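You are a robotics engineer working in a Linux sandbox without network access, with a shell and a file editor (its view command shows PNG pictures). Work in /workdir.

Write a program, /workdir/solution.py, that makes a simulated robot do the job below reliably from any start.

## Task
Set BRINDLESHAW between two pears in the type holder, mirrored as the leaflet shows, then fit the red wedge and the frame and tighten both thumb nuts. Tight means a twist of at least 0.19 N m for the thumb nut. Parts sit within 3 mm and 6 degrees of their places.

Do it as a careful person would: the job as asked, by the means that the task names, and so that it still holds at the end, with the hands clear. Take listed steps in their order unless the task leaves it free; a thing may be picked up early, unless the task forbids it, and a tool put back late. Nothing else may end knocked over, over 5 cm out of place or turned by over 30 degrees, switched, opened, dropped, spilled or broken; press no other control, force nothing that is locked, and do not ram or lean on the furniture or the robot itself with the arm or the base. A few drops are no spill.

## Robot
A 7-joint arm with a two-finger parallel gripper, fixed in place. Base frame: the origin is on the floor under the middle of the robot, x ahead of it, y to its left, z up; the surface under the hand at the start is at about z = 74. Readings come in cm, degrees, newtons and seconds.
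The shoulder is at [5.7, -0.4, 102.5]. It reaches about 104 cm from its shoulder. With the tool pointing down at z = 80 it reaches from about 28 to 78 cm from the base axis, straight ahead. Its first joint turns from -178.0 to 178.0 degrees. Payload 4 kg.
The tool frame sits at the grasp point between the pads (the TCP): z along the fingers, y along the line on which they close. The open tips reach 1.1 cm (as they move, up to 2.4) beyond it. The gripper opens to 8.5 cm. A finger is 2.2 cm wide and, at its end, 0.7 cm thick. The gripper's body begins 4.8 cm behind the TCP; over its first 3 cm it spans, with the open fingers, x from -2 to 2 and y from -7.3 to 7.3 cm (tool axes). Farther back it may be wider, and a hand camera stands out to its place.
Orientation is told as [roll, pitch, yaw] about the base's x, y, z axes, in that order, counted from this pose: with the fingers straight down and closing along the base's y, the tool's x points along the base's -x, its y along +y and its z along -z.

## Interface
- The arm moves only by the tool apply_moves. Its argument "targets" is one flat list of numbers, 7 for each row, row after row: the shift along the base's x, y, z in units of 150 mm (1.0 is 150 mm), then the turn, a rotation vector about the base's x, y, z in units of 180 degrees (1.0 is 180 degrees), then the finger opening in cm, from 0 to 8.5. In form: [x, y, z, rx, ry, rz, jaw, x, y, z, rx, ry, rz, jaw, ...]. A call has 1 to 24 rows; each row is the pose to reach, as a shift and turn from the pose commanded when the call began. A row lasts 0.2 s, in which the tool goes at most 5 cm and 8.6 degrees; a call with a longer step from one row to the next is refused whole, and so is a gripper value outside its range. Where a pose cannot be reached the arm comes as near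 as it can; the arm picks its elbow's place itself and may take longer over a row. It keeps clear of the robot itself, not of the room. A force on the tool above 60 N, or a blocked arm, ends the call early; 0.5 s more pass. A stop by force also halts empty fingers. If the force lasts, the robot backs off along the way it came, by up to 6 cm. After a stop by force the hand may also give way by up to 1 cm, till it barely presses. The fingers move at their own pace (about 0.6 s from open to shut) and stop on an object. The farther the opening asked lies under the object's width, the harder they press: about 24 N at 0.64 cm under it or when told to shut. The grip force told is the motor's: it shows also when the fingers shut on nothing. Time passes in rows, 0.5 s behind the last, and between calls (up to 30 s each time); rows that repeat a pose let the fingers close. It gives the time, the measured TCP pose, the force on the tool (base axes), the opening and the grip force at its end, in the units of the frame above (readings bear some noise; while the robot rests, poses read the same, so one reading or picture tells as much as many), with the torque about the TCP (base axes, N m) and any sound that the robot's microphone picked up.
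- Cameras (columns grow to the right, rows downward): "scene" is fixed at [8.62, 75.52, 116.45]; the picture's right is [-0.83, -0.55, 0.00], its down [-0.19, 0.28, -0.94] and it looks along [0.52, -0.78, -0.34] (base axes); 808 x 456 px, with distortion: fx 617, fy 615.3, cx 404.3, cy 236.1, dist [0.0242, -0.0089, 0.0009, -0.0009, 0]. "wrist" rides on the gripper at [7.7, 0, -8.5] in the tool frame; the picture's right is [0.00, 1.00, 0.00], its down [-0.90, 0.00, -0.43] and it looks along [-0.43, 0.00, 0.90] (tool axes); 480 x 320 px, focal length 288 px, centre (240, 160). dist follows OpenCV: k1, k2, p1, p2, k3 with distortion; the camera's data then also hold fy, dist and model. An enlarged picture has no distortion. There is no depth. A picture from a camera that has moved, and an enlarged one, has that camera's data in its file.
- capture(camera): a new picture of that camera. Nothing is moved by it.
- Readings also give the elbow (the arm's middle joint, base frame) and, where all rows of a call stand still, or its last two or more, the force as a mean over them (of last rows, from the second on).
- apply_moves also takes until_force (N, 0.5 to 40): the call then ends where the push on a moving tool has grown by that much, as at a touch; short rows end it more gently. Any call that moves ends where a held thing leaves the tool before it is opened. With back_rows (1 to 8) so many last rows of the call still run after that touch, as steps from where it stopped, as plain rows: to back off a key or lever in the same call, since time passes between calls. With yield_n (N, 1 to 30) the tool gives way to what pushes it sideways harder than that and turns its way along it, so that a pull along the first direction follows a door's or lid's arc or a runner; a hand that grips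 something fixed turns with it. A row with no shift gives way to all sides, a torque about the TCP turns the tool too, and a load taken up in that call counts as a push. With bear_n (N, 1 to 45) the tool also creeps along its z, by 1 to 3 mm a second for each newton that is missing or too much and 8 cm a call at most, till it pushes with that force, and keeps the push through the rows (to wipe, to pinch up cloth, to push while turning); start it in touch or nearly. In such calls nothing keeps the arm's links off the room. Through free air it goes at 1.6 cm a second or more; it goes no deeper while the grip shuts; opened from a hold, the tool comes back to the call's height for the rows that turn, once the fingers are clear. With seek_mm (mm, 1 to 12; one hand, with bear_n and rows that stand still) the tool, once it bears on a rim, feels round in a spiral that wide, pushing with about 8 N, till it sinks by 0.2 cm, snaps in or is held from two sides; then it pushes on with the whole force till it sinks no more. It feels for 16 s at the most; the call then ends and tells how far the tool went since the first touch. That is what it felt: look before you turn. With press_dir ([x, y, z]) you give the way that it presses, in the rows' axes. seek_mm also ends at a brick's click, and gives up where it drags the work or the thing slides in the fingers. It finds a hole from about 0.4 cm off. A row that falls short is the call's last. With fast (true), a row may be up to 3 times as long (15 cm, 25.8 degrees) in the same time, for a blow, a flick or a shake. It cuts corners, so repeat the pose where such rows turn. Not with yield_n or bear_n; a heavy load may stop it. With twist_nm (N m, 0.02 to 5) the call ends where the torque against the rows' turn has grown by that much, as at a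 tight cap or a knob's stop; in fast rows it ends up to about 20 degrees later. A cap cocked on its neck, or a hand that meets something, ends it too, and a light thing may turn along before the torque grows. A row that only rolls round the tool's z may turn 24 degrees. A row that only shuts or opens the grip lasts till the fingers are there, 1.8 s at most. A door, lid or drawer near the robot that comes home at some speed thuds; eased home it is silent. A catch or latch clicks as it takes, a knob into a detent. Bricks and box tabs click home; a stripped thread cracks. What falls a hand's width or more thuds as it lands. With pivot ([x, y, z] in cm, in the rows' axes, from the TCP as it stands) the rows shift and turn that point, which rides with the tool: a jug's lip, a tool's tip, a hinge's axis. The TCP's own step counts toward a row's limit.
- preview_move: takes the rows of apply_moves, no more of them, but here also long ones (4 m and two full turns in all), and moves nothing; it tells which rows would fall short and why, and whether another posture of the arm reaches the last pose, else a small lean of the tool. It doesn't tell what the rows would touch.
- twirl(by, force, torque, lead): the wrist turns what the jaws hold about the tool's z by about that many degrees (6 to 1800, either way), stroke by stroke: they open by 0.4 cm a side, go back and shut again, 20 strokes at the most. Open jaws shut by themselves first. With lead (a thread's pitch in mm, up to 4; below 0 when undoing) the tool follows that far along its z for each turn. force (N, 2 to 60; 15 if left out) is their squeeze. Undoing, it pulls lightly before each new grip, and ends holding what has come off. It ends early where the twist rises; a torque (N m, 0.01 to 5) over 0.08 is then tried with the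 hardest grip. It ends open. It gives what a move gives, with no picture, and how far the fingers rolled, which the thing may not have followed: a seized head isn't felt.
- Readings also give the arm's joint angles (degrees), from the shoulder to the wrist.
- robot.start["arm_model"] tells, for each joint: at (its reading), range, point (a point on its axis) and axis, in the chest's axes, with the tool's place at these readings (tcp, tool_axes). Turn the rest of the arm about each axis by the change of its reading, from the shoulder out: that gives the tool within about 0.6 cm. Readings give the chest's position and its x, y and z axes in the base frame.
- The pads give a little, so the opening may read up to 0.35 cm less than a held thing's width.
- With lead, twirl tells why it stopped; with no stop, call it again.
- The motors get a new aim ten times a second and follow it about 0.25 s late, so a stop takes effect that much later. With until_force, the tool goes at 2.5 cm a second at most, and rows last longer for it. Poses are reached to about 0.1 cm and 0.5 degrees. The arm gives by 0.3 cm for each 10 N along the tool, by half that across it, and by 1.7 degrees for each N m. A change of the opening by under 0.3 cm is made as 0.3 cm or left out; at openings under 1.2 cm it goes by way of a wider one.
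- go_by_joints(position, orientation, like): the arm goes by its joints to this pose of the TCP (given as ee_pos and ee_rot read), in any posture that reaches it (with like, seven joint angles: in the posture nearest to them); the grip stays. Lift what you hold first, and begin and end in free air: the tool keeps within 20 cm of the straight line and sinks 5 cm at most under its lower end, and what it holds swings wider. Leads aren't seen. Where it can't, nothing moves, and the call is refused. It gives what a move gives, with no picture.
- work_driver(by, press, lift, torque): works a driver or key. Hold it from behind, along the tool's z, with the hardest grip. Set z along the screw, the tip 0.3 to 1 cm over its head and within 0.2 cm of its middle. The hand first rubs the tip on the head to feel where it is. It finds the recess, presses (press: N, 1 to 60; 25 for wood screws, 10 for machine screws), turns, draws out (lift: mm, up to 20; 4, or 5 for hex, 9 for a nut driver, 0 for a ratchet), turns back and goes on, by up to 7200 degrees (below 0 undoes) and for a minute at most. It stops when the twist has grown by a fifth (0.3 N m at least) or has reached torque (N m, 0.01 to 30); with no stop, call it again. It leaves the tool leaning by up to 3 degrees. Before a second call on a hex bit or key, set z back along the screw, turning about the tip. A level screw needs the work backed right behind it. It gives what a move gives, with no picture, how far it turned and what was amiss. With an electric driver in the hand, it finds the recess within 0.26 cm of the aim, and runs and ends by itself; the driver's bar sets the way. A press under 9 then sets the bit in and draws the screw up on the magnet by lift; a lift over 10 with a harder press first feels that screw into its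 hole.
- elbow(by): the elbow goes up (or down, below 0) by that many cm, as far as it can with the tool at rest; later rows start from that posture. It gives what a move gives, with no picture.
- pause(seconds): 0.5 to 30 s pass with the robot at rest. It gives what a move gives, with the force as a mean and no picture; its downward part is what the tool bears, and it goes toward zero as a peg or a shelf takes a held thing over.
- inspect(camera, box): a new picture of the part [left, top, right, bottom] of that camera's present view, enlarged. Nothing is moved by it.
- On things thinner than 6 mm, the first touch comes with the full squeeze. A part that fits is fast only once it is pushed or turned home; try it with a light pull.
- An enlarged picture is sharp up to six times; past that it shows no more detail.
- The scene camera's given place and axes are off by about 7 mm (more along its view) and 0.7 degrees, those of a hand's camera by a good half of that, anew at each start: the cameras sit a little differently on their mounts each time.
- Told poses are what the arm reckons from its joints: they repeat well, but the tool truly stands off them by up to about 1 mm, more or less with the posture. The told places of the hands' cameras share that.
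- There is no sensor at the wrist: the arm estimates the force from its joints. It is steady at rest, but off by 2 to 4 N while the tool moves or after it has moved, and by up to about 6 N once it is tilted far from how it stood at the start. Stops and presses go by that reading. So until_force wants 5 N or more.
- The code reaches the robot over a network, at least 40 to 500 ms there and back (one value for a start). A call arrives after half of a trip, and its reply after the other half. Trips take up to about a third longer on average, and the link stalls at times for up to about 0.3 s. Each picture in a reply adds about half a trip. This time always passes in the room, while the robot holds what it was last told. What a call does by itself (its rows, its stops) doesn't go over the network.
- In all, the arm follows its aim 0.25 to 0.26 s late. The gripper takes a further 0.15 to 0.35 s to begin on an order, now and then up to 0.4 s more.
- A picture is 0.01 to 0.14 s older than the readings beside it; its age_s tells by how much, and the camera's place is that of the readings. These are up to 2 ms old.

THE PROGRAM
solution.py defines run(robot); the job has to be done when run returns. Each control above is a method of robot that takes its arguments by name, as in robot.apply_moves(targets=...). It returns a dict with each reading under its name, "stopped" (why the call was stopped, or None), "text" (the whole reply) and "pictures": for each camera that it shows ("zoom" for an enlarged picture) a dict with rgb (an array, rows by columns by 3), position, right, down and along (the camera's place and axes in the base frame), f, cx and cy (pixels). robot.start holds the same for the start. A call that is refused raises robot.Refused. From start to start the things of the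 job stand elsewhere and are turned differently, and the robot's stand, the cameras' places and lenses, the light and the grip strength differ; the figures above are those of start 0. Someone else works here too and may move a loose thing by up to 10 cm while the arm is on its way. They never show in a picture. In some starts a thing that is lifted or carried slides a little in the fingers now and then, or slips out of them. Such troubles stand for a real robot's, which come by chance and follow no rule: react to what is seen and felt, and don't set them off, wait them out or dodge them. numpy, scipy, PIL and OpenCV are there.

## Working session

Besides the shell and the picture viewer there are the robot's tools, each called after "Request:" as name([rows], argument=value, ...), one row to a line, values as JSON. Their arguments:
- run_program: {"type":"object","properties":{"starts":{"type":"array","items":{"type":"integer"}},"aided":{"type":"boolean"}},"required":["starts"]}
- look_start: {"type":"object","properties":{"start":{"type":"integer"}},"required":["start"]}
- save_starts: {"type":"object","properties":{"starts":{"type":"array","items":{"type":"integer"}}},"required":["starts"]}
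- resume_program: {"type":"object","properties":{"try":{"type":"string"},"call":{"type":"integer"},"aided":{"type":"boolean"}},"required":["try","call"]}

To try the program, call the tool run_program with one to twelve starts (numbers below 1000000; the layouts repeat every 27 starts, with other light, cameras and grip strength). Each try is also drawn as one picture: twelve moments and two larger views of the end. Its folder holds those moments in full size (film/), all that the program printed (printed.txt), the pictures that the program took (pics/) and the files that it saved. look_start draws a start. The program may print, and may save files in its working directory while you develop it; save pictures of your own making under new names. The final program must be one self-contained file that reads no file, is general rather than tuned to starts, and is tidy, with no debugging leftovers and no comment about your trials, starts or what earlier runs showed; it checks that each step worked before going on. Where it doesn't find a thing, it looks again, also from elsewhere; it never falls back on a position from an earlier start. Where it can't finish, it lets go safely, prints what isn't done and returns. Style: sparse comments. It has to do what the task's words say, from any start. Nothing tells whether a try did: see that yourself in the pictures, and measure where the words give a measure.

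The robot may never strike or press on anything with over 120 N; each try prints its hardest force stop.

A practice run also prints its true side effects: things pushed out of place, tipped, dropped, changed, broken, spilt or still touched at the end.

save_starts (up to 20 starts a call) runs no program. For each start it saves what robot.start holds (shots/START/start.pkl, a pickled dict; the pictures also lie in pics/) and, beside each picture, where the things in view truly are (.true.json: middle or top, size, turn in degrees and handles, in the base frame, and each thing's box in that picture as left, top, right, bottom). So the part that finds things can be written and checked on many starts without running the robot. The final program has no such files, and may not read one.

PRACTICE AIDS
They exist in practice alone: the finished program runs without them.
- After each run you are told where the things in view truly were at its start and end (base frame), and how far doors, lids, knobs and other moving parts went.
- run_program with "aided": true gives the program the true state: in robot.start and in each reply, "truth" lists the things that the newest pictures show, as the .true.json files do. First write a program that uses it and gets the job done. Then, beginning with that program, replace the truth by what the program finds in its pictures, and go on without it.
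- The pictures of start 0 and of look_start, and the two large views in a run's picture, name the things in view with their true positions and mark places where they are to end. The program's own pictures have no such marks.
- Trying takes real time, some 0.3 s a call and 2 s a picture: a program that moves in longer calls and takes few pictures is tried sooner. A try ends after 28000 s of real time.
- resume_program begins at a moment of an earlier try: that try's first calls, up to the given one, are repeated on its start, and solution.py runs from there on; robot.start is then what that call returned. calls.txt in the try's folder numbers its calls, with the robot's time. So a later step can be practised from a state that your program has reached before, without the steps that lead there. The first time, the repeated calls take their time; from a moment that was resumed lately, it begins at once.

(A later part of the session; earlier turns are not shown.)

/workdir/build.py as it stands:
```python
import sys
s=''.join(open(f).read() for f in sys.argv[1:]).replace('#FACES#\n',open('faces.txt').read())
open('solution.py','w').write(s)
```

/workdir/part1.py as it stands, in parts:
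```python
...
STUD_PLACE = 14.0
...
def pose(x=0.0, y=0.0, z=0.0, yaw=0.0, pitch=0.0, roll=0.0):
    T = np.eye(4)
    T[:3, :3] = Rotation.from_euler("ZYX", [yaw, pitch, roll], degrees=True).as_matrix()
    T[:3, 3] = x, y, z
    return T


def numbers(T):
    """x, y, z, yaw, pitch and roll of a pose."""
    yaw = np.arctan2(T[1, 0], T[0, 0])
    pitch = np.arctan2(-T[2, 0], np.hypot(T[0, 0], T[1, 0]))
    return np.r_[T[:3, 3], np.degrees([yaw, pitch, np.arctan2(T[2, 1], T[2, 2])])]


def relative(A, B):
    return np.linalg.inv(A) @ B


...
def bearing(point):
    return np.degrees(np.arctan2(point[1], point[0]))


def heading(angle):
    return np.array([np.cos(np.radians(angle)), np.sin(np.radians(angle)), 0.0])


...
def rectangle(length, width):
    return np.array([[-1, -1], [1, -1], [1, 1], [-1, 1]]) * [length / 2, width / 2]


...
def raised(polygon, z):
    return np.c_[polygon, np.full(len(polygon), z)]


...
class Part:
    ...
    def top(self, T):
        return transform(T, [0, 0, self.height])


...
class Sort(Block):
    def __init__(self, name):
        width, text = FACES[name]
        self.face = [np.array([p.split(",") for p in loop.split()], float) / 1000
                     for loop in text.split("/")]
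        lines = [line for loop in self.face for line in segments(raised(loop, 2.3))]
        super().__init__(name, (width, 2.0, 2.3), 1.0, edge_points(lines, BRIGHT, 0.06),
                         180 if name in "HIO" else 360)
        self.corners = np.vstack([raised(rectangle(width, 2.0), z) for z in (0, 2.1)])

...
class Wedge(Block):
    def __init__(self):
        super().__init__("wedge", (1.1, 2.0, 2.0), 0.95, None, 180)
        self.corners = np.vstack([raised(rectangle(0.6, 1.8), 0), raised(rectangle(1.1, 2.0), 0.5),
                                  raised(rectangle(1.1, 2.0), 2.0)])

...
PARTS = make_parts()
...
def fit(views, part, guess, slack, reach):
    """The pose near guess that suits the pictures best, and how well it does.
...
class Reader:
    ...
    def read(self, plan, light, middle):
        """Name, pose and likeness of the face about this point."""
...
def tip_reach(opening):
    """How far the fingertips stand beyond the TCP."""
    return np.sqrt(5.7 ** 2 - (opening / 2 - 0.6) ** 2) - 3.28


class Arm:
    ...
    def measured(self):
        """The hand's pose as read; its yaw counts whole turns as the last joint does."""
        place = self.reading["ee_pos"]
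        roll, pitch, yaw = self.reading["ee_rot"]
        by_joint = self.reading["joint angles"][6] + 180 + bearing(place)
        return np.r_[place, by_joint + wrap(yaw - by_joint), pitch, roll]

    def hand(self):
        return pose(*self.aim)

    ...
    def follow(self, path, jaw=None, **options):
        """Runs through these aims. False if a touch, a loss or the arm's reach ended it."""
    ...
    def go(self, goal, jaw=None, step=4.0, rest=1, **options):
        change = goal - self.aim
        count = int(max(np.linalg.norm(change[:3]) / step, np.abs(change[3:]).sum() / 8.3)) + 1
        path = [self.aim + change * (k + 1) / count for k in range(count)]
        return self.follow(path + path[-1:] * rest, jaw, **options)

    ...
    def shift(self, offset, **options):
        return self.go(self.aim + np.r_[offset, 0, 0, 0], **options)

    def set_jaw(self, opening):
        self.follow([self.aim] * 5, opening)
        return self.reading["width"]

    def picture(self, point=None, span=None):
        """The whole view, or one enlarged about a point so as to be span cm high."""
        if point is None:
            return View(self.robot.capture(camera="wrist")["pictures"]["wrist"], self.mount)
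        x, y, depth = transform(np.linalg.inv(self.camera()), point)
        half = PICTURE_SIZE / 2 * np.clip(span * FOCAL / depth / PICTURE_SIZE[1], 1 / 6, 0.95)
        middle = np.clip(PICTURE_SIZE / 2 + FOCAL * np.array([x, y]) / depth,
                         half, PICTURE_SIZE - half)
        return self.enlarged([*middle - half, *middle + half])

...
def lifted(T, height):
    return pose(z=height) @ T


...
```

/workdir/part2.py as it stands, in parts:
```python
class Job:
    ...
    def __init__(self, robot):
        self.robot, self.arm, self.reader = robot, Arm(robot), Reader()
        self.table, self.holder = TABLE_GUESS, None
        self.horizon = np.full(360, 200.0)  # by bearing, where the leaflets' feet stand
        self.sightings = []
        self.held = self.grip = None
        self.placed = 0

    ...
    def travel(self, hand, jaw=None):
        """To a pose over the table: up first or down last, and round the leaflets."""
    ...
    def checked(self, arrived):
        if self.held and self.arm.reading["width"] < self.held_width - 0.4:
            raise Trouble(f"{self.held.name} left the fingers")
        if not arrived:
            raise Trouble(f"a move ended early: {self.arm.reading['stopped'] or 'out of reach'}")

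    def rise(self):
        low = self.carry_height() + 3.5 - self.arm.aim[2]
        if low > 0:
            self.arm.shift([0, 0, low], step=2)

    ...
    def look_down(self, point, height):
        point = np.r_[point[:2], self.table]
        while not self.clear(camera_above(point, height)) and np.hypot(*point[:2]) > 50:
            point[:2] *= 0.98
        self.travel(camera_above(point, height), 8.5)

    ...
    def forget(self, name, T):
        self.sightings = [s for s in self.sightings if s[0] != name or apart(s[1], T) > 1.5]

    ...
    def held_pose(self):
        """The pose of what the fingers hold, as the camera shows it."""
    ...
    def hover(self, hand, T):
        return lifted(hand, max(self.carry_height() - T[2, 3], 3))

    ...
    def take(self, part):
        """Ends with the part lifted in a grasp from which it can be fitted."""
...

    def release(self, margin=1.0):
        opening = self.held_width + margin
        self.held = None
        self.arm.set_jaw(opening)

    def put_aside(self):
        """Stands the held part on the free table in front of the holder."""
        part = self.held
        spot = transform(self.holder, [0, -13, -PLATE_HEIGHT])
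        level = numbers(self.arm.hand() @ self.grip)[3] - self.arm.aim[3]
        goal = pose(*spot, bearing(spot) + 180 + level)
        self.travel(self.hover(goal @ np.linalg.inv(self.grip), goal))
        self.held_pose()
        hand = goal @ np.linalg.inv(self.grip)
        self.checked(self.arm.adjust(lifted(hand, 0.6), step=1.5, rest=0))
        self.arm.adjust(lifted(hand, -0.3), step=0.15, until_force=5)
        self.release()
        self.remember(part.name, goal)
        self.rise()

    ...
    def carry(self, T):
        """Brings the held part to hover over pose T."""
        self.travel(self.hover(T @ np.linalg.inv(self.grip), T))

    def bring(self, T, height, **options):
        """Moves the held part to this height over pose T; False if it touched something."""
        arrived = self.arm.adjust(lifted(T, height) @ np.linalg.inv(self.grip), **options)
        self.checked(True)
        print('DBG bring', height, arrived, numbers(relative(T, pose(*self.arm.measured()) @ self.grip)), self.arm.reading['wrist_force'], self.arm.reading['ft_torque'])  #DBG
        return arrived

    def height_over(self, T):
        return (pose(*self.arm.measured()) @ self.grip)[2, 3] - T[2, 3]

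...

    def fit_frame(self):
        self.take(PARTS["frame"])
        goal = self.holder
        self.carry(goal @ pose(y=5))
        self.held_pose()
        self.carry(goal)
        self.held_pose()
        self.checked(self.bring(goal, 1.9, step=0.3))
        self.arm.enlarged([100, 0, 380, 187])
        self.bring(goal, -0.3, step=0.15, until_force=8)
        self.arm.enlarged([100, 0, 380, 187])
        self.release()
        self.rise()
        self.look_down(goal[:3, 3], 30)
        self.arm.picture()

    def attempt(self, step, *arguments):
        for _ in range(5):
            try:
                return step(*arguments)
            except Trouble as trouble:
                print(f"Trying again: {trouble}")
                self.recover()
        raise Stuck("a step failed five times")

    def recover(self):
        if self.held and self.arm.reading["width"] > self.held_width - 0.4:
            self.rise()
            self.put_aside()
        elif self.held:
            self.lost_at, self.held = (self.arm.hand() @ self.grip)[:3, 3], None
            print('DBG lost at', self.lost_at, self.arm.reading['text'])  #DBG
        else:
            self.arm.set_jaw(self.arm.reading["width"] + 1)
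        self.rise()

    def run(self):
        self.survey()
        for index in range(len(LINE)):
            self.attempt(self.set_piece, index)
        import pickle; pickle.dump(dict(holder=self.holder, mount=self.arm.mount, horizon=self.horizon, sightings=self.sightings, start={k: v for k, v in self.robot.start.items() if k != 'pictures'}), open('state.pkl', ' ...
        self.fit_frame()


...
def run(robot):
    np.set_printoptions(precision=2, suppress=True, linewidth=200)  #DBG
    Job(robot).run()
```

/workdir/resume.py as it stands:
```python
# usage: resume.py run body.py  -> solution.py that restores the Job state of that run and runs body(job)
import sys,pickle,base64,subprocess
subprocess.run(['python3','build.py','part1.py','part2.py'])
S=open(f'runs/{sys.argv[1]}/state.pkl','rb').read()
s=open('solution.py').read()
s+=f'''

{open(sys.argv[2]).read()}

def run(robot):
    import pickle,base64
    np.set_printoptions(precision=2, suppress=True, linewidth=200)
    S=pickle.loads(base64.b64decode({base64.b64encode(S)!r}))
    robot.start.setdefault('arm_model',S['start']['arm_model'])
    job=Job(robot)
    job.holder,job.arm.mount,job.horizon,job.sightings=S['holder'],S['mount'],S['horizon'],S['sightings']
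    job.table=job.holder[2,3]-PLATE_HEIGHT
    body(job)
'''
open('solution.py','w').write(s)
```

View /workdir/tmp/a.png

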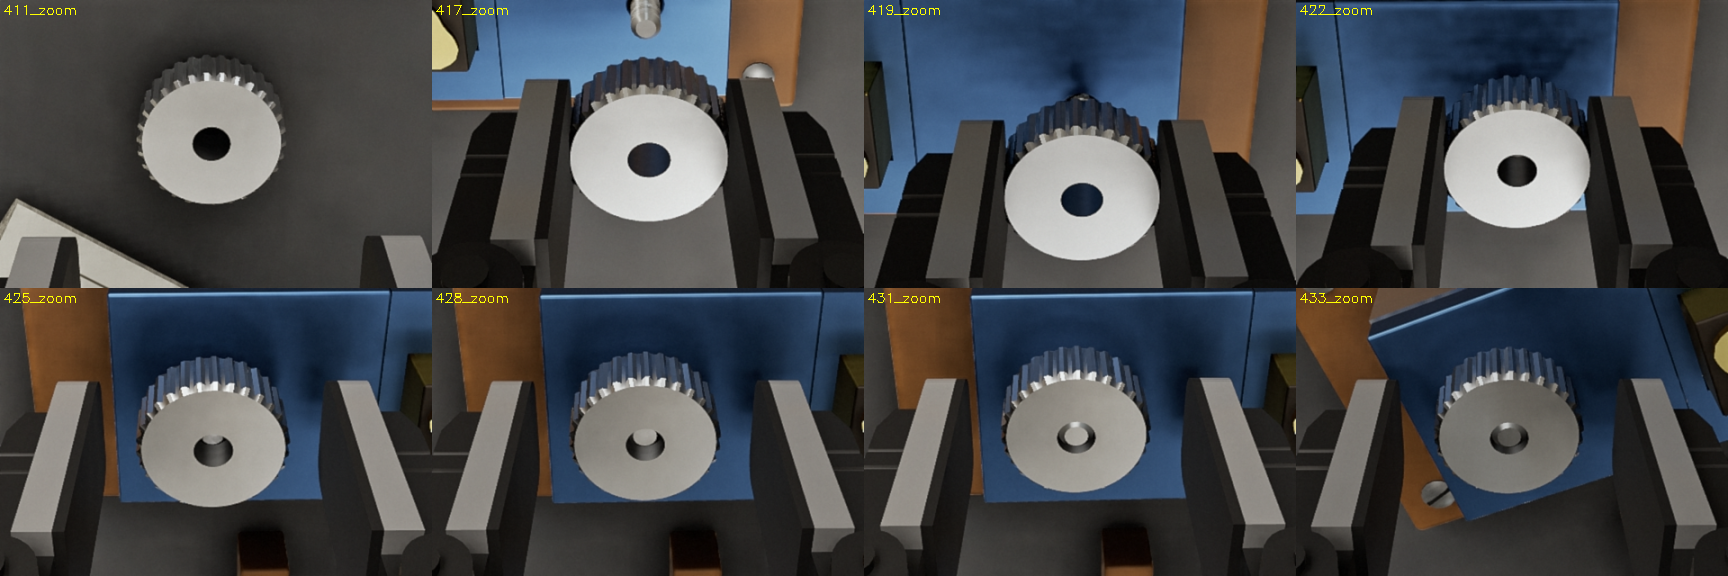

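```bash
cd /workdir && cat > tmp/b2.py <<'E'
def body(self):
    goal=self.holder@pose(STUD_PLACE,0,0.6)
    def show():
        r=self.robot.capture(camera='wrist')
        print([t for t in r.get('truth',{}) if 'nut' in t['name']] if isinstance(r.get('truth'),list) else r.get('truth'))
    show()
    for tq in (0.25,0.3,0.35,0.45,0.6):
        r=self.robot.twirl(by=90,force=15,torque=tq,lead=1.0)
        print(tq,r['fingers rolled'],r['strokes'],r['stopped'],r['text'].split('\n')[-1],r['ft_torque'],r['ee_rot'])
        show()
E
python3 resume.py 012_start0 tmp/b2.py
```

```text
(no output)
```

Request:
resume_program(try="013_start0", call=382, aided=true)

```text
start 0: the program ran to its end; ended at 849 s after 11 calls; force stops 0; side effects: none; picture: runs/014_start0/film.png
truly, at the start (base frame, cm): pear ornament middle [52.7, 29.6, 75.6], turned 128.0 degrees; letter b type middle [60.2, 26.8, 75.6], turned 36.0 degrees; letter r type middle [51.1, -34.3, 75.6], turned -104.0 degrees; letter i type middle [47.5, 27.2, 75.6], turned -69.0 degrees; letter n type middle [54.5, -46.6, 75.6], turned 93.0 degrees; letter d type middle [49.9, 22.0, 75.6], turned -68.0 degrees; letter l type middle [50.0, -39.9, 75.6], turned 160.0 degrees; letter e type middle [55.6, -41.0, 75.6], turned -96.0 degrees; letter s type middle [55.1, 24.4, 75.6], turned -56.0 degrees; letter h type middle [55.4, 37.1, 75.6], turned -76.0 degrees; letter a type middle [45.1, 32.3, 75.6], turned -152.0 degrees; letter w type middle [50.3, 34.7, 75.6], turned -78.0 degrees; pear ornament middle [48.9, -45.5, 75.6], turned -97.0 degrees; locking wedge middle [44.4, -38.8, 75.4], turned -12.0 degrees; locking frame middle [66.0, -9.1, 75.7], turned -89.0 degrees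; thumb nut middle [75.7, 3.1, 74.5], turned -82.0 degrees
truly, at the end (base frame, cm): pear ornament middle [56.5, -14.8, 77.2], turned -90.0 degrees; letter b type middle [56.5, -13.3, 77.2], turned -90.0 degrees; letter r type middle [56.5, -11.6, 77.2], turned -90.0 degrees; letter i type middle [56.5, -10.4, 77.2], turned -90.0 degrees; letter n type middle [56.5, -9.2, 77.2], turned -90.0 degrees; letter d type middle [56.5, -7.6, 77.2], turned -90.0 degrees; letter l type middle [56.5, -6.2, 77.2], turned -90.0 degrees; letter e type middle [56.5, -4.8, 77.2], turned -90.0 degrees; letter s type middle [56.5, -3.3, 77.2], turned -90.0 degrees; letter h type middle [56.5, -1.8, 77.2], turned -90.0 degrees; letter a type middle [56.5, -0.2, 77.2], turned -90.0 degrees; letter w type middle [56.5, 1.8, 77.2], turned -90.0 degrees; pear ornament middle [56.5, 3.6, 77.2], turned -90.0 degrees; locking wedge middle [56.5, 4.8, 77.0], turned -90.0 degrees; locking frame middle [56.5, -5.0, 76.9], turned -90.0 degrees; thumb nut middle [56.5, -19.0, 77.7], turned 54.0 degrees
[{'name': 'thumb nut', 'centre': [56.5, -19.0, 77.7], 'size': [2.6, 2.5, 1.0], 'yaw': 56.0, 'tilt': 0, 'foot_top_z': [77.2, 78.2]}]
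0.25 78.0 4 the twist at the wrist rose to the torque asked for stopped: the twist at the wrist rose to the torque asked for [0.14, 0.17, 0.03] [0.6, -0.4, 16.6]
[{'name': 'thumb nut', 'centre': [56.5, -19.0, 77.7], 'size': [2.6, 2.5, 1.0], 'yaw': 55.0, 'tilt': 0, 'foot_top_z': [77.2, 78.2]}]
0.3 90.0 2 None strokes: 2 [0.42, -0.1, 0.1] [0.8, -0.3, -13.0]
[{'name': 'thumb nut', 'centre': [56.5, -19.0, 77.7], 'size': [2.6, 2.5, 1.0], 'yaw': 55.0, 'tilt': 0, 'foot_top_z': [77.2, 78.2]}]
0.35 90.0 2 None strokes: 2 [-0.13, -0.02, 0.07] [0.3, -0.7, 16.5]
[{'name': 'thumb nut', 'centre': [56.5, -19.0, 77.7], 'size': [2.6, 2.5, 1.0], 'yaw': 55.0, 'tilt': 0, 'foot_top_z': [77.2, 78.2]}]
0.45 90.0 2 None strokes: 2 [0.33, 0.32, 0.04] [0.5, -0.7, -13.1]
[{'name': 'thumb nut', 'centre': [56.5, -19.0, 77.7], 'size': [2.6, 2.5, 1.0], 'yaw': 55.0, 'tilt': 0, 'foot_top_z': [77.2, 78.2]}]
0.6 90.0 2 None strokes: 2 [0.29, -0.08, 0.0] [0.1, -1.2, 16.8]
[{'name': 'thumb nut', 'centre': [56.5, -19.0, 77.7], 'size': [2.6, 2.5, 1.0], 'yaw': 54.0, 'tilt': 0, 'foot_top_z': [77.2, 78.2]}]
```

```bash
cd /workdir && cat > tmp/b2.py <<'E'
def body(self):
    goal=self.holder@pose(STUD_PLACE,0,0.6)
    arm=self.arm
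    def tq(): return arm.reading['ft_torque'][2]
    def show():
        r=self.robot.capture(camera='wrist')
        return [t['yaw'] for t in r.get('truth',{}) if 'nut' in t['name']]
    for tips,dx in ((0.5,0),(0.15,0),(0.15,0),(0.15,0.5),(0.15,0)):
        h=np.r_[goal[:3,3]+[0,0,tips+tip_reach(2.5)],200,0,0]; h[:3]+=dx*heading(190)
        arm.go(h+[0,0,0,10,0,0],jaw=3.6); arm.go(h); a=tq()
        arm.set_jaw(0); b=tq(); g=arm.reading['grasp_force']
        out=[]
        for k in range(6):
            arm.go(arm.aim-[0,0,0,4,0,0]); out.append(tq())
        m=arm.measured()[3]-arm.aim[3]
        arm.set_jaw(3.6); c=tq()
        free=[]
        for k in range(4):
            arm.go(arm.aim-[0,0,0,4,0,0]); free.append(tq())
        print(tips,dx,'open',a,'shut',b,g,'turn',out,round(m,2),'opened',c,'free',free,show())
E
python3 resume.py 012_start0 tmp/b2.py
```

```text
(no output)
```

Request:
resume_program(try="013_start0", call=382, aided=true)

```text
start 0: the program ran to its end; ended at 836 s after 76 calls; force stops 0; side effects: none; picture: runs/015_start0/film.png
truly, at the start (base frame, cm): pear ornament middle [52.7, 29.6, 75.6], turned 128.0 degrees; letter b type middle [60.2, 26.8, 75.6], turned 36.0 degrees; letter r type middle [51.1, -34.3, 75.6], turned -104.0 degrees; letter i type middle [47.5, 27.2, 75.6], turned -69.0 degrees; letter n type middle [54.5, -46.6, 75.6], turned 93.0 degrees; letter d type middle [49.9, 22.0, 75.6], turned -68.0 degrees; letter l type middle [50.0, -39.9, 75.6], turned 160.0 degrees; letter e type middle [55.6, -41.0, 75.6], turned -96.0 degrees; letter s type middle [55.1, 24.4, 75.6], turned -56.0 degrees; letter h type middle [55.4, 37.1, 75.6], turned -76.0 degrees; letter a type middle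 [45.1, 32.3, 75.6], turned -152.0 degrees; letter w type middle [50.3, 34.7, 75.6], turned -78.0 degrees; pear ornament middle [48.9, -45.5, 75.6], turned -97.0 degrees; locking wedge middle [44.4, -38.8, 75.4], turned -12.0 degrees; locking frame middle [66.0, -9.1, 75.7], turned -89.0 degrees; thumb nut middle [75.7, 3.1, 74.5], turned -82.0 degrees
truly, at the end (base frame, cm): pear ornament middle [56.5, -14.8, 77.2], turned -90.0 degrees; letter b type middle [56.5, -13.3, 77.2], turned -90.0 degrees; letter r type middle [56.5, -11.6, 77.2], turned -90.0 degrees; letter i type middle [56.5, -10.4, 77.2], turned -90.0 degrees; letter n type middle [56.5, -9.2, 77.2], turned -90.0 degrees; letter d type middle [56.5, -7.6, 77.2], turned -90.0 degrees; letter l type middle [56.5, -6.2, 77.2], turned -90.0 degrees; letter e type middle [56.5, -4.8, 77.2], turned -90.0 degrees; letter s type middle [56.5, -3.3, 77.2], turned -90.0 degrees; letter h type middle [56.5, -1.8, 77.2], turned -90.0 degrees; letter a type middle [56.5, -0.2, 77.2], turned -90.0 degrees; letter w type middle [56.5, 1.8, 77.2], turned -90.0 degrees; pear ornament middle [56.5, 3.6, 77.2], turned -90.0 degrees; locking wedge middle [56.5, 4.8, 77.0], turned -90.0 degrees; locking frame middle [56.5, -5.0, 76.9], turned -90.0 degrees; thumb nut middle [56.5, -19.0, 77.7], turned 54.0 degrees
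0.5 0 open 0.02 shut -0.02 23.8 turn [0.35, 0.26, 0.24, 0.09, 0.01, -0.07] 0.3 opened -0.06 free [0.11, -0.08, 0.12, -0.04] [56.0]
0.15 0 open -0.06 shut 0.05 23.5 turn [0.26, 0.13, 0.21, 0.14, 0.13, 0.02] 0.1 opened 0.04 free [0.04, -0.11, 0.14, 0.07] [55.0]
0.15 0 open -0.06 shut -0.1 23.4 turn [0.04, 0.12, 0.26, 0.22, 0.13, 0.08] 0.0 opened 0.06 free [0.01, 0.02, 0.04, -0.03] [55.0]
0.15 0.5 open 0.03 shut -0.06 24.3 turn [0.35, 0.31, 0.15, 0.0, 0.24, 0.12] 0.2 opened 0.11 free [-0.03, 0.07, -0.03, 0.01] [54.0]
0.15 0 open -0.07 shut -0.14 23.8 turn [0.19, 0.25, 0.35, 0.13, 0.12, 0.19] 0.2 opened 0.1 free [-0.13, -0.13, -0.12, -0.01] [54.0]
```

```bash
cd /workdir && cat > tmp/b2.py <<'E'
def body(self):
    goal=self.holder@pose(STUD_PLACE,0,0.6)
    arm=self.arm
    def tq(): return arm.reading['ft_torque'][2]
    def show():
        r=self.robot.inspect(camera='wrist',box=[200,170,280,224])
        return [t['yaw'] for t in r.get('truth',{}) if 'nut' in t['name']]
    h=np.r_[goal[:3,3]+[0,0,0.2+tip_reach(2.5)],200,0,0]
    def turn(by,rate,**o):
        n=int(abs(by)/rate)
        return arm.follow([arm.aim+[0,0,0,by*(k+1)/n,0,0] for k in range(n)],**o)
    arm.go(h,jaw=3.6); print(show())
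    for rep in range(2):
        arm.go(h,jaw=3.6); arm.set_jaw(0); turn(60,3); arm.set_jaw(3.6); print('loosened',show())
        out=[]
        for k in range(14):
            arm.go(h,jaw=3.6) if k%7==0 else None
            arm.set_jaw(0); turn(-6,1); t=tq(); arm.set_jaw(3.6); out.append((round(t-tq(),2),show()[0]))
        print(out)
    arm.go(h,jaw=3.6)
    for sign in (1,-1):
        arm.go(h,jaw=3.6); f0=np.array(arm.reading['wrist_force']); arm.set_jaw(0); fs=[]
        for k in range(6):
            arm.shift(sign*0.13*heading(200),rest=0); fs.append(round((np.array(arm.reading['wrist_force'])-f0)@heading(200),1))
        print(fs, numbers(relative(pose(*h),pose(*arm.measured()))))
        arm.set_jaw(3.6)
E
python3 resume.py 012_start0 tmp/b2.py
```

```text
(no output)
```

Request:
resume_program(try="013_start0", call=382, aided=true)

```text
start 0: the program ran to its end; ended at 975 s after 148 calls; force stops 0; side effects: none; picture: runs/016_start0/film.png
truly, at the start (base frame, cm): pear ornament middle [52.7, 29.6, 75.6], turned 128.0 degrees; letter b type middle [60.2, 26.8, 75.6], turned 36.0 degrees; letter r type middle [51.1, -34.3, 75.6], turned -104.0 degrees; letter i type middle [47.5, 27.2, 75.6], turned -69.0 degrees; letter n type middle [54.5, -46.6, 75.6], turned 93.0 degrees; letter d type middle [49.9, 22.0, 75.6], turned -68.0 degrees; letter l type middle [50.0, -39.9, 75.6], turned 160.0 degrees; letter e type middle [55.6, -41.0, 75.6], turned -96.0 degrees; letter s type middle [55.1, 24.4, 75.6], turned -56.0 degrees; letter h type middle [55.4, 37.1, 75.6], turned -76.0 degrees; letter a type middle [45.1, 32.3, 75.6], turned -152.0 degrees; letter w type middle [50.3, 34.7, 75.6], turned -78.0 degrees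; pear ornament middle [48.9, -45.5, 75.6], turned -97.0 degrees; locking wedge middle [44.4, -38.8, 75.4], turned -12.0 degrees; locking frame middle [66.0, -9.1, 75.7], turned -89.0 degrees; thumb nut middle [75.7, 3.1, 74.5], turned -82.0 degrees
truly, at the end (base frame, cm): pear ornament middle [56.5, -14.8, 77.2], turned -90.0 degrees; letter b type middle [56.5, -13.3, 77.2], turned -90.0 degrees; letter r type middle [56.5, -11.6, 77.2], turned -90.0 degrees; letter i type middle [56.5, -10.4, 77.2], turned -90.0 degrees; letter n type middle [56.5, -9.2, 77.2], turned -90.0 degrees; letter d type middle [56.5, -7.6, 77.2], turned -90.0 degrees; letter l type middle [56.5, -6.2, 77.2], turned -90.0 degrees; letter e type middle [56.5, -4.8, 77.2], turned -90.0 degrees; letter s type middle [56.5, -3.3, 77.2], turned -90.0 degrees; letter h type middle [56.5, -1.8, 77.2], turned -90.0 degrees; letter a type middle [56.5, -0.2, 77.2], turned -90.0 degrees; letter w type middle [56.5, 1.8, 77.2], turned -90.0 degrees; pear ornament middle [56.5, 3.6, 77.2], turned -90.0 degrees; locking wedge middle [56.5, 4.8, 77.0], turned -90.0 degrees; locking frame middle [56.5, -5.0, 76.9], turned -90.0 degrees; thumb nut middle [56.5, -19.0, 77.7], turned 56.0 degrees
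[56.0]
loosened [114.0]
[(0.0, 108.0), (0.01, 102.0), (0.0, 96.0), (-0.01, 91.0), (-0.02, 85.0), (0.06, 79.0), (0.07, 75.0), (0.08, 70.0), (0.11, 70.0), (-0.06, 70.0), (0.11, 68.0), (0.16, 63.0), (0.24, 59.0), (0.23, 56.0)]
loosened [114.0]
[(0.04, 108.0), (-0.05, 103.0), (0.04, 97.0), (-0.04, 91.0), (0.03, 86.0), (-0.01, 80.0), (-0.1, 76.0), (0.08, 72.0), (0.04, 72.0), (0.05, 72.0), (0.13, 68.0), (0.24, 63.0), (0.22, 59.0), (0.29, 56.0)]
[np.float64(-1.6), np.float64(-3.3), np.float64(-5.1), np.float64(-8.6), np.float64(-10.1), np.float64(-11.4)] [0.04 0.07 0.01 0.3  0.8  0.2 ]
[np.float64(1.8), np.float64(4.4), np.float64(5.6), np.float64(7.5), np.float64(8.9), np.float64(10.4)] [-0.08  0.07  0.02 -0.   -0.9  -0.1 ]
```

```bash
cd /workdir && cat > tmp/b2.py <<'E'
def body(self):
    goal=self.holder@pose(STUD_PLACE,0,0.6)
    arm=self.arm
    def tq(): return arm.reading['ft_torque'][2]
    def show():
        r=self.robot.inspect(camera='wrist',box=[200,170,280,224])
        return [t['yaw'] for t in r.get('truth',{}) if 'nut' in t['name']]
    def turn(by,rate,**o):
        n=int(abs(by)/rate)
        return arm.follow([arm.aim+[0,0,0,by*(k+1)/n,0,0] for k in range(n)],**o)
    for tips,rate in ((0.2,3),(0.2,8),(0.2,20),(0.55,8),(0.2,0),(0.55,0)):
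        h=np.r_[goal[:3,3]+[0,0,tips+tip_reach(2.5)],200,0,0]
        arm.go(h,jaw=3.6); arm.set_jaw(0); turn(60,6); arm.set_jaw(3.6); out=[show()[0]]
        for k in range(3):
            arm.go(h+[0,0,0,40+7*k,0,0])
            if rate:
                arm.set_jaw(0); turn(-100,rate); arm.set_jaw(3.6)
            else:
                r=self.robot.twirl(by=120,force=60,torque=[0.2,0.2,0.5][k]); out.append((r['fingers rolled'],bool(r['stopped'])))
                arm.reading=r; arm.aim=arm.measured()
            out.append(show()[0])
        print(tips,rate,out, arm.reading['text'].split('\n')[-1])
E
python3 resume.py 012_start0 tmp/b2.py
```

```text
(no output)
```

Request:
resume_program(try="013_start0", call=382, aided=true)

```text
start 0: the program ran to its end; ended at 1013 s after 112 calls; force stops 0; side effects: none; picture: runs/017_start0/film.png
truly, at the start (base frame, cm): pear ornament middle [52.7, 29.6, 75.6], turned 128.0 degrees; letter b type middle [60.2, 26.8, 75.6], turned 36.0 degrees; letter r type middle [51.1, -34.3, 75.6], turned -104.0 degrees; letter i type middle [47.5, 27.2, 75.6], turned -69.0 degrees; letter n type middle [54.5, -46.6, 75.6], turned 93.0 degrees; letter d type middle [49.9, 22.0, 75.6], turned -68.0 degrees; letter l type middle [50.0, -39.9, 75.6], turned 160.0 degrees; letter e type middle [55.6, -41.0, 75.6], turned -96.0 degrees; letter s type middle [55.1, 24.4, 75.6], turned -56.0 degrees; letter h type middle [55.4, 37.1, 75.6], turned -76.0 degrees; letter a type middle [45.1, 32.3, 75.6], turned -152.0 degrees; letter w type middle [50.3, 34.7, 75.6], turned -78.0 degrees; pear ornament middle [48.9, -45.5, 75.6], turned -97.0 degrees; locking wedge middle [44.4, -38.8, 75.4], turned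 -12.0 degrees; locking frame middle [66.0, -9.1, 75.7], turned -89.0 degrees; thumb nut middle [75.7, 3.1, 74.5], turned -82.0 degrees
truly, at the end (base frame, cm): pear ornament middle [56.5, -14.8, 77.2], turned -90.0 degrees; letter b type middle [56.5, -13.3, 77.2], turned -90.0 degrees; letter r type middle [56.5, -11.6, 77.2], turned -90.0 degrees; letter i type middle [56.5, -10.4, 77.2], turned -90.0 degrees; letter n type middle [56.5, -9.2, 77.2], turned -90.0 degrees; letter d type middle [56.5, -7.6, 77.2], turned -90.0 degrees; letter l type middle [56.5, -6.2, 77.2], turned -90.0 degrees; letter e type middle [56.5, -4.8, 77.2], turned -90.0 degrees; letter s type middle [56.5, -3.3, 77.2], turned -90.0 degrees; letter h type middle [56.5, -1.8, 77.2], turned -90.0 degrees; letter a type middle [56.5, -0.2, 77.2], turned -90.0 degrees; letter w type middle [56.5, 1.8, 77.2], turned -90.0 degrees; pear ornament middle [56.5, 3.6, 77.2], turned -90.0 degrees; locking wedge middle [56.5, 4.8, 77.0], turned -90.0 degrees; locking frame middle [56.5, -5.0, 76.9], turned -90.0 degrees; thumb nut middle [56.5, -19.0, 77.7], turned 53.0 degrees
0.2 3 [114.0, 56.0, 55.0, 54.0] chest axes: [[1.0, 0.0, 0.0], [0.0, 1.0, 0.0], [0.0, 0.0, 1.0]]
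0.2 8 [55.0, 55.0, 55.0, 54.0] chest axes: [[1.0, 0.0, 0.0], [0.0, 1.0, 0.0], [0.0, 0.0, 1.0]]
0.2 20 [55.0, 55.0, 54.0, 54.0] chest axes: [[1.0, 0.0, 0.0], [0.0, 1.0, 0.0], [0.0, 0.0, 1.0]]
0.55 8 [54.0, 54.0, 54.0, 54.0] chest axes: [[1.0, 0.0, 0.0], [0.0, 1.0, 0.0], [0.0, 0.0, 1.0]]
0.2 0 [54.0, (2.0, True), 54.0, (12.0, True), 54.0, (120.0, False), 54.0] strokes: 2
0.55 0 [54.0, (2.0, True), 54.0, (12.0, True), 54.0, (120.0, False), 53.0] strokes: 2
```

```bash
cd /workdir && python3 - <<'E'
s=open('part1.py').read()
s=s.replace('super().__init__(name, (width, 2.0, 2.3), 1.0, edge_points','super().__init__(name, (width, 2.0, 2.3), 0.85, edge_points')
s=s.replace('''super().__init__("wedge", (1.1, 2.0, 2.0), 0.95, None, 180)
        self.corners = np.vstack([raised(rectangle(0.6, 1.8), 0), raised(rectangle(1.1, 2.0), 0.5),
                                  raised(rectangle(1.1, 2.0), 2.0)])''','''super().__init__("wedge", (1.1, 2.0, 2.0), 0.85, None, 180)
        self.corners = np.vstack([raised(rectangle(0.6, 1.75), 0), raised(rectangle(1.1, 1.94), 0.5),
                                  raised(rectangle(1.09, 1.98), 2.0)])''')
s=s.replace('''    def picture(self, point=None, span=None):''','''    def twirl(self, **options):
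        """Screws on with the fingers. True if the twist rose to the torque asked."""
        self.reading = self.robot.twirl(**options)
        self.aim, self.jaw = self.measured(), self.reading["width"]
        print('DBG twirl', options, self.reading['fingers rolled'], self.reading['stopped'], self.aim)  #DBG
        return "torque" in (self.reading["stopped"] or "")

    def picture(self, point=None, span=None):''')
open('part1.py','w').write(s)
s=open('part2.py').read()
a=s.index("    def fit_frame(self):")
b=s.index("    def attempt(self")
s=s[:a]+'''    def fit_frame(self):
        self.take(PARTS["frame"])
        goal = self.holder
        self.carry(goal)
        self.held_pose()
        self.checked(self.bring(goal, 1.9, step=0.3))
        self.bring(goal, -0.4, step=0.15, until_force=8)
        if self.height_over(goal) > 0.2:
            print('DBG frame blocked')  #DBG
        self.release()
        self.rise()

    def fit_nut(self, side):
        nut = PARTS["nut"]
        seat = self.holder @ pose(side * STUD_PLACE, 0, PARTS["frame"].height)
        self.take(nut)
        goal = self.facing(seat, bearing(seat[:, 3]) + 290)
        self.carry(lifted(goal, 1))
        self.held_pose()
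        self.checked(self.bring(goal, 1.4, step=0.5))
        self.bring(goal, 0.2, step=0.15, until_force=6)
        height = self.height_over(goal)
        for k in range(1, 4):
            self.bring(goal @ pose(yaw=-70 * k), height - 0.1 - 0.02 * k, rest=0)
        self.release()
        self.forget("nut", seat)
        for _ in range(6):
            T, quality = fit([self.arm.picture(nut.top(seat), 5)], nut, lifted(seat, height),
                             (0.04, 0.04, 0.5, 0, 1, 1), 0.4)
            print('DBG nut', numbers(relative(seat, T)), round(quality, 2))  #DBG
            height = T[2, 3] - seat[2, 3]
            centred = np.r_[seat[:2, 3], T[2, 3] + 0.2 + tip_reach(nut.width), self.arm.aim[3], 0, 0]
            self.arm.go(centred)
            if self.arm.twirl(by=1080, force=15, torque=0.2, lead=1.0):
                break
        T, quality = fit([self.arm.picture(nut.top(seat), 5)], nut, seat, (0.04, 0.04, 0.5, 0, 1, 1), 0.4)
        print('DBG nut', numbers(relative(seat, T)), round(quality, 2))  #DBG
        self.arm.go(np.r_[seat[:2, 3], seat[2, 3] + 0.2 + tip_reach(nut.width), self.arm.aim[3], 0, 0])
        self.arm.twirl(by=120, force=60, torque=0.5)
        self.arm.twirl(by=90, force=60, torque=0.22)
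        self.rise()

'''+s[b:]
s=s.replace('''        self.fit_frame()
''','''        self.attempt(self.fit_frame)
        for side in (1, -1):
            self.attempt(self.fit_nut, side)
        self.look_down(self.holder[:3, 3], 28)
        self.arm.picture()
''')
s=s.replace('''        level = numbers(self.arm.hand() @ self.grip)[3] - self.arm.aim[3]
        goal = pose(*spot, bearing(spot) + 180 + level)
        self.travel(self.hover(goal @ np.linalg.inv(self.grip), goal))
''','''        goal = self.facing(pose(*spot), bearing(spot) + 180)
        self.carry(goal)
''')
s=s.replace('''    def release(self, margin=1.0):''','''    def facing(self, T, yaw):
        """Pose T turned so that the hand, with the held part there, has this yaw."""
        return T @ pose(yaw=yaw - numbers(T @ np.linalg.inv(self.grip))[3])

    def release(self, margin=1.0):''')
s=s.replace('''    Job(robot).run()''','''    job = Job(robot)
    try:
        job.run()
    except (Stuck, Trouble) as reason:
        print(f"Not finished: {reason}")''')
open('part2.py','w').write(s)
E
python3 build.py part1.py part2.py
```

```text
(no output)
```

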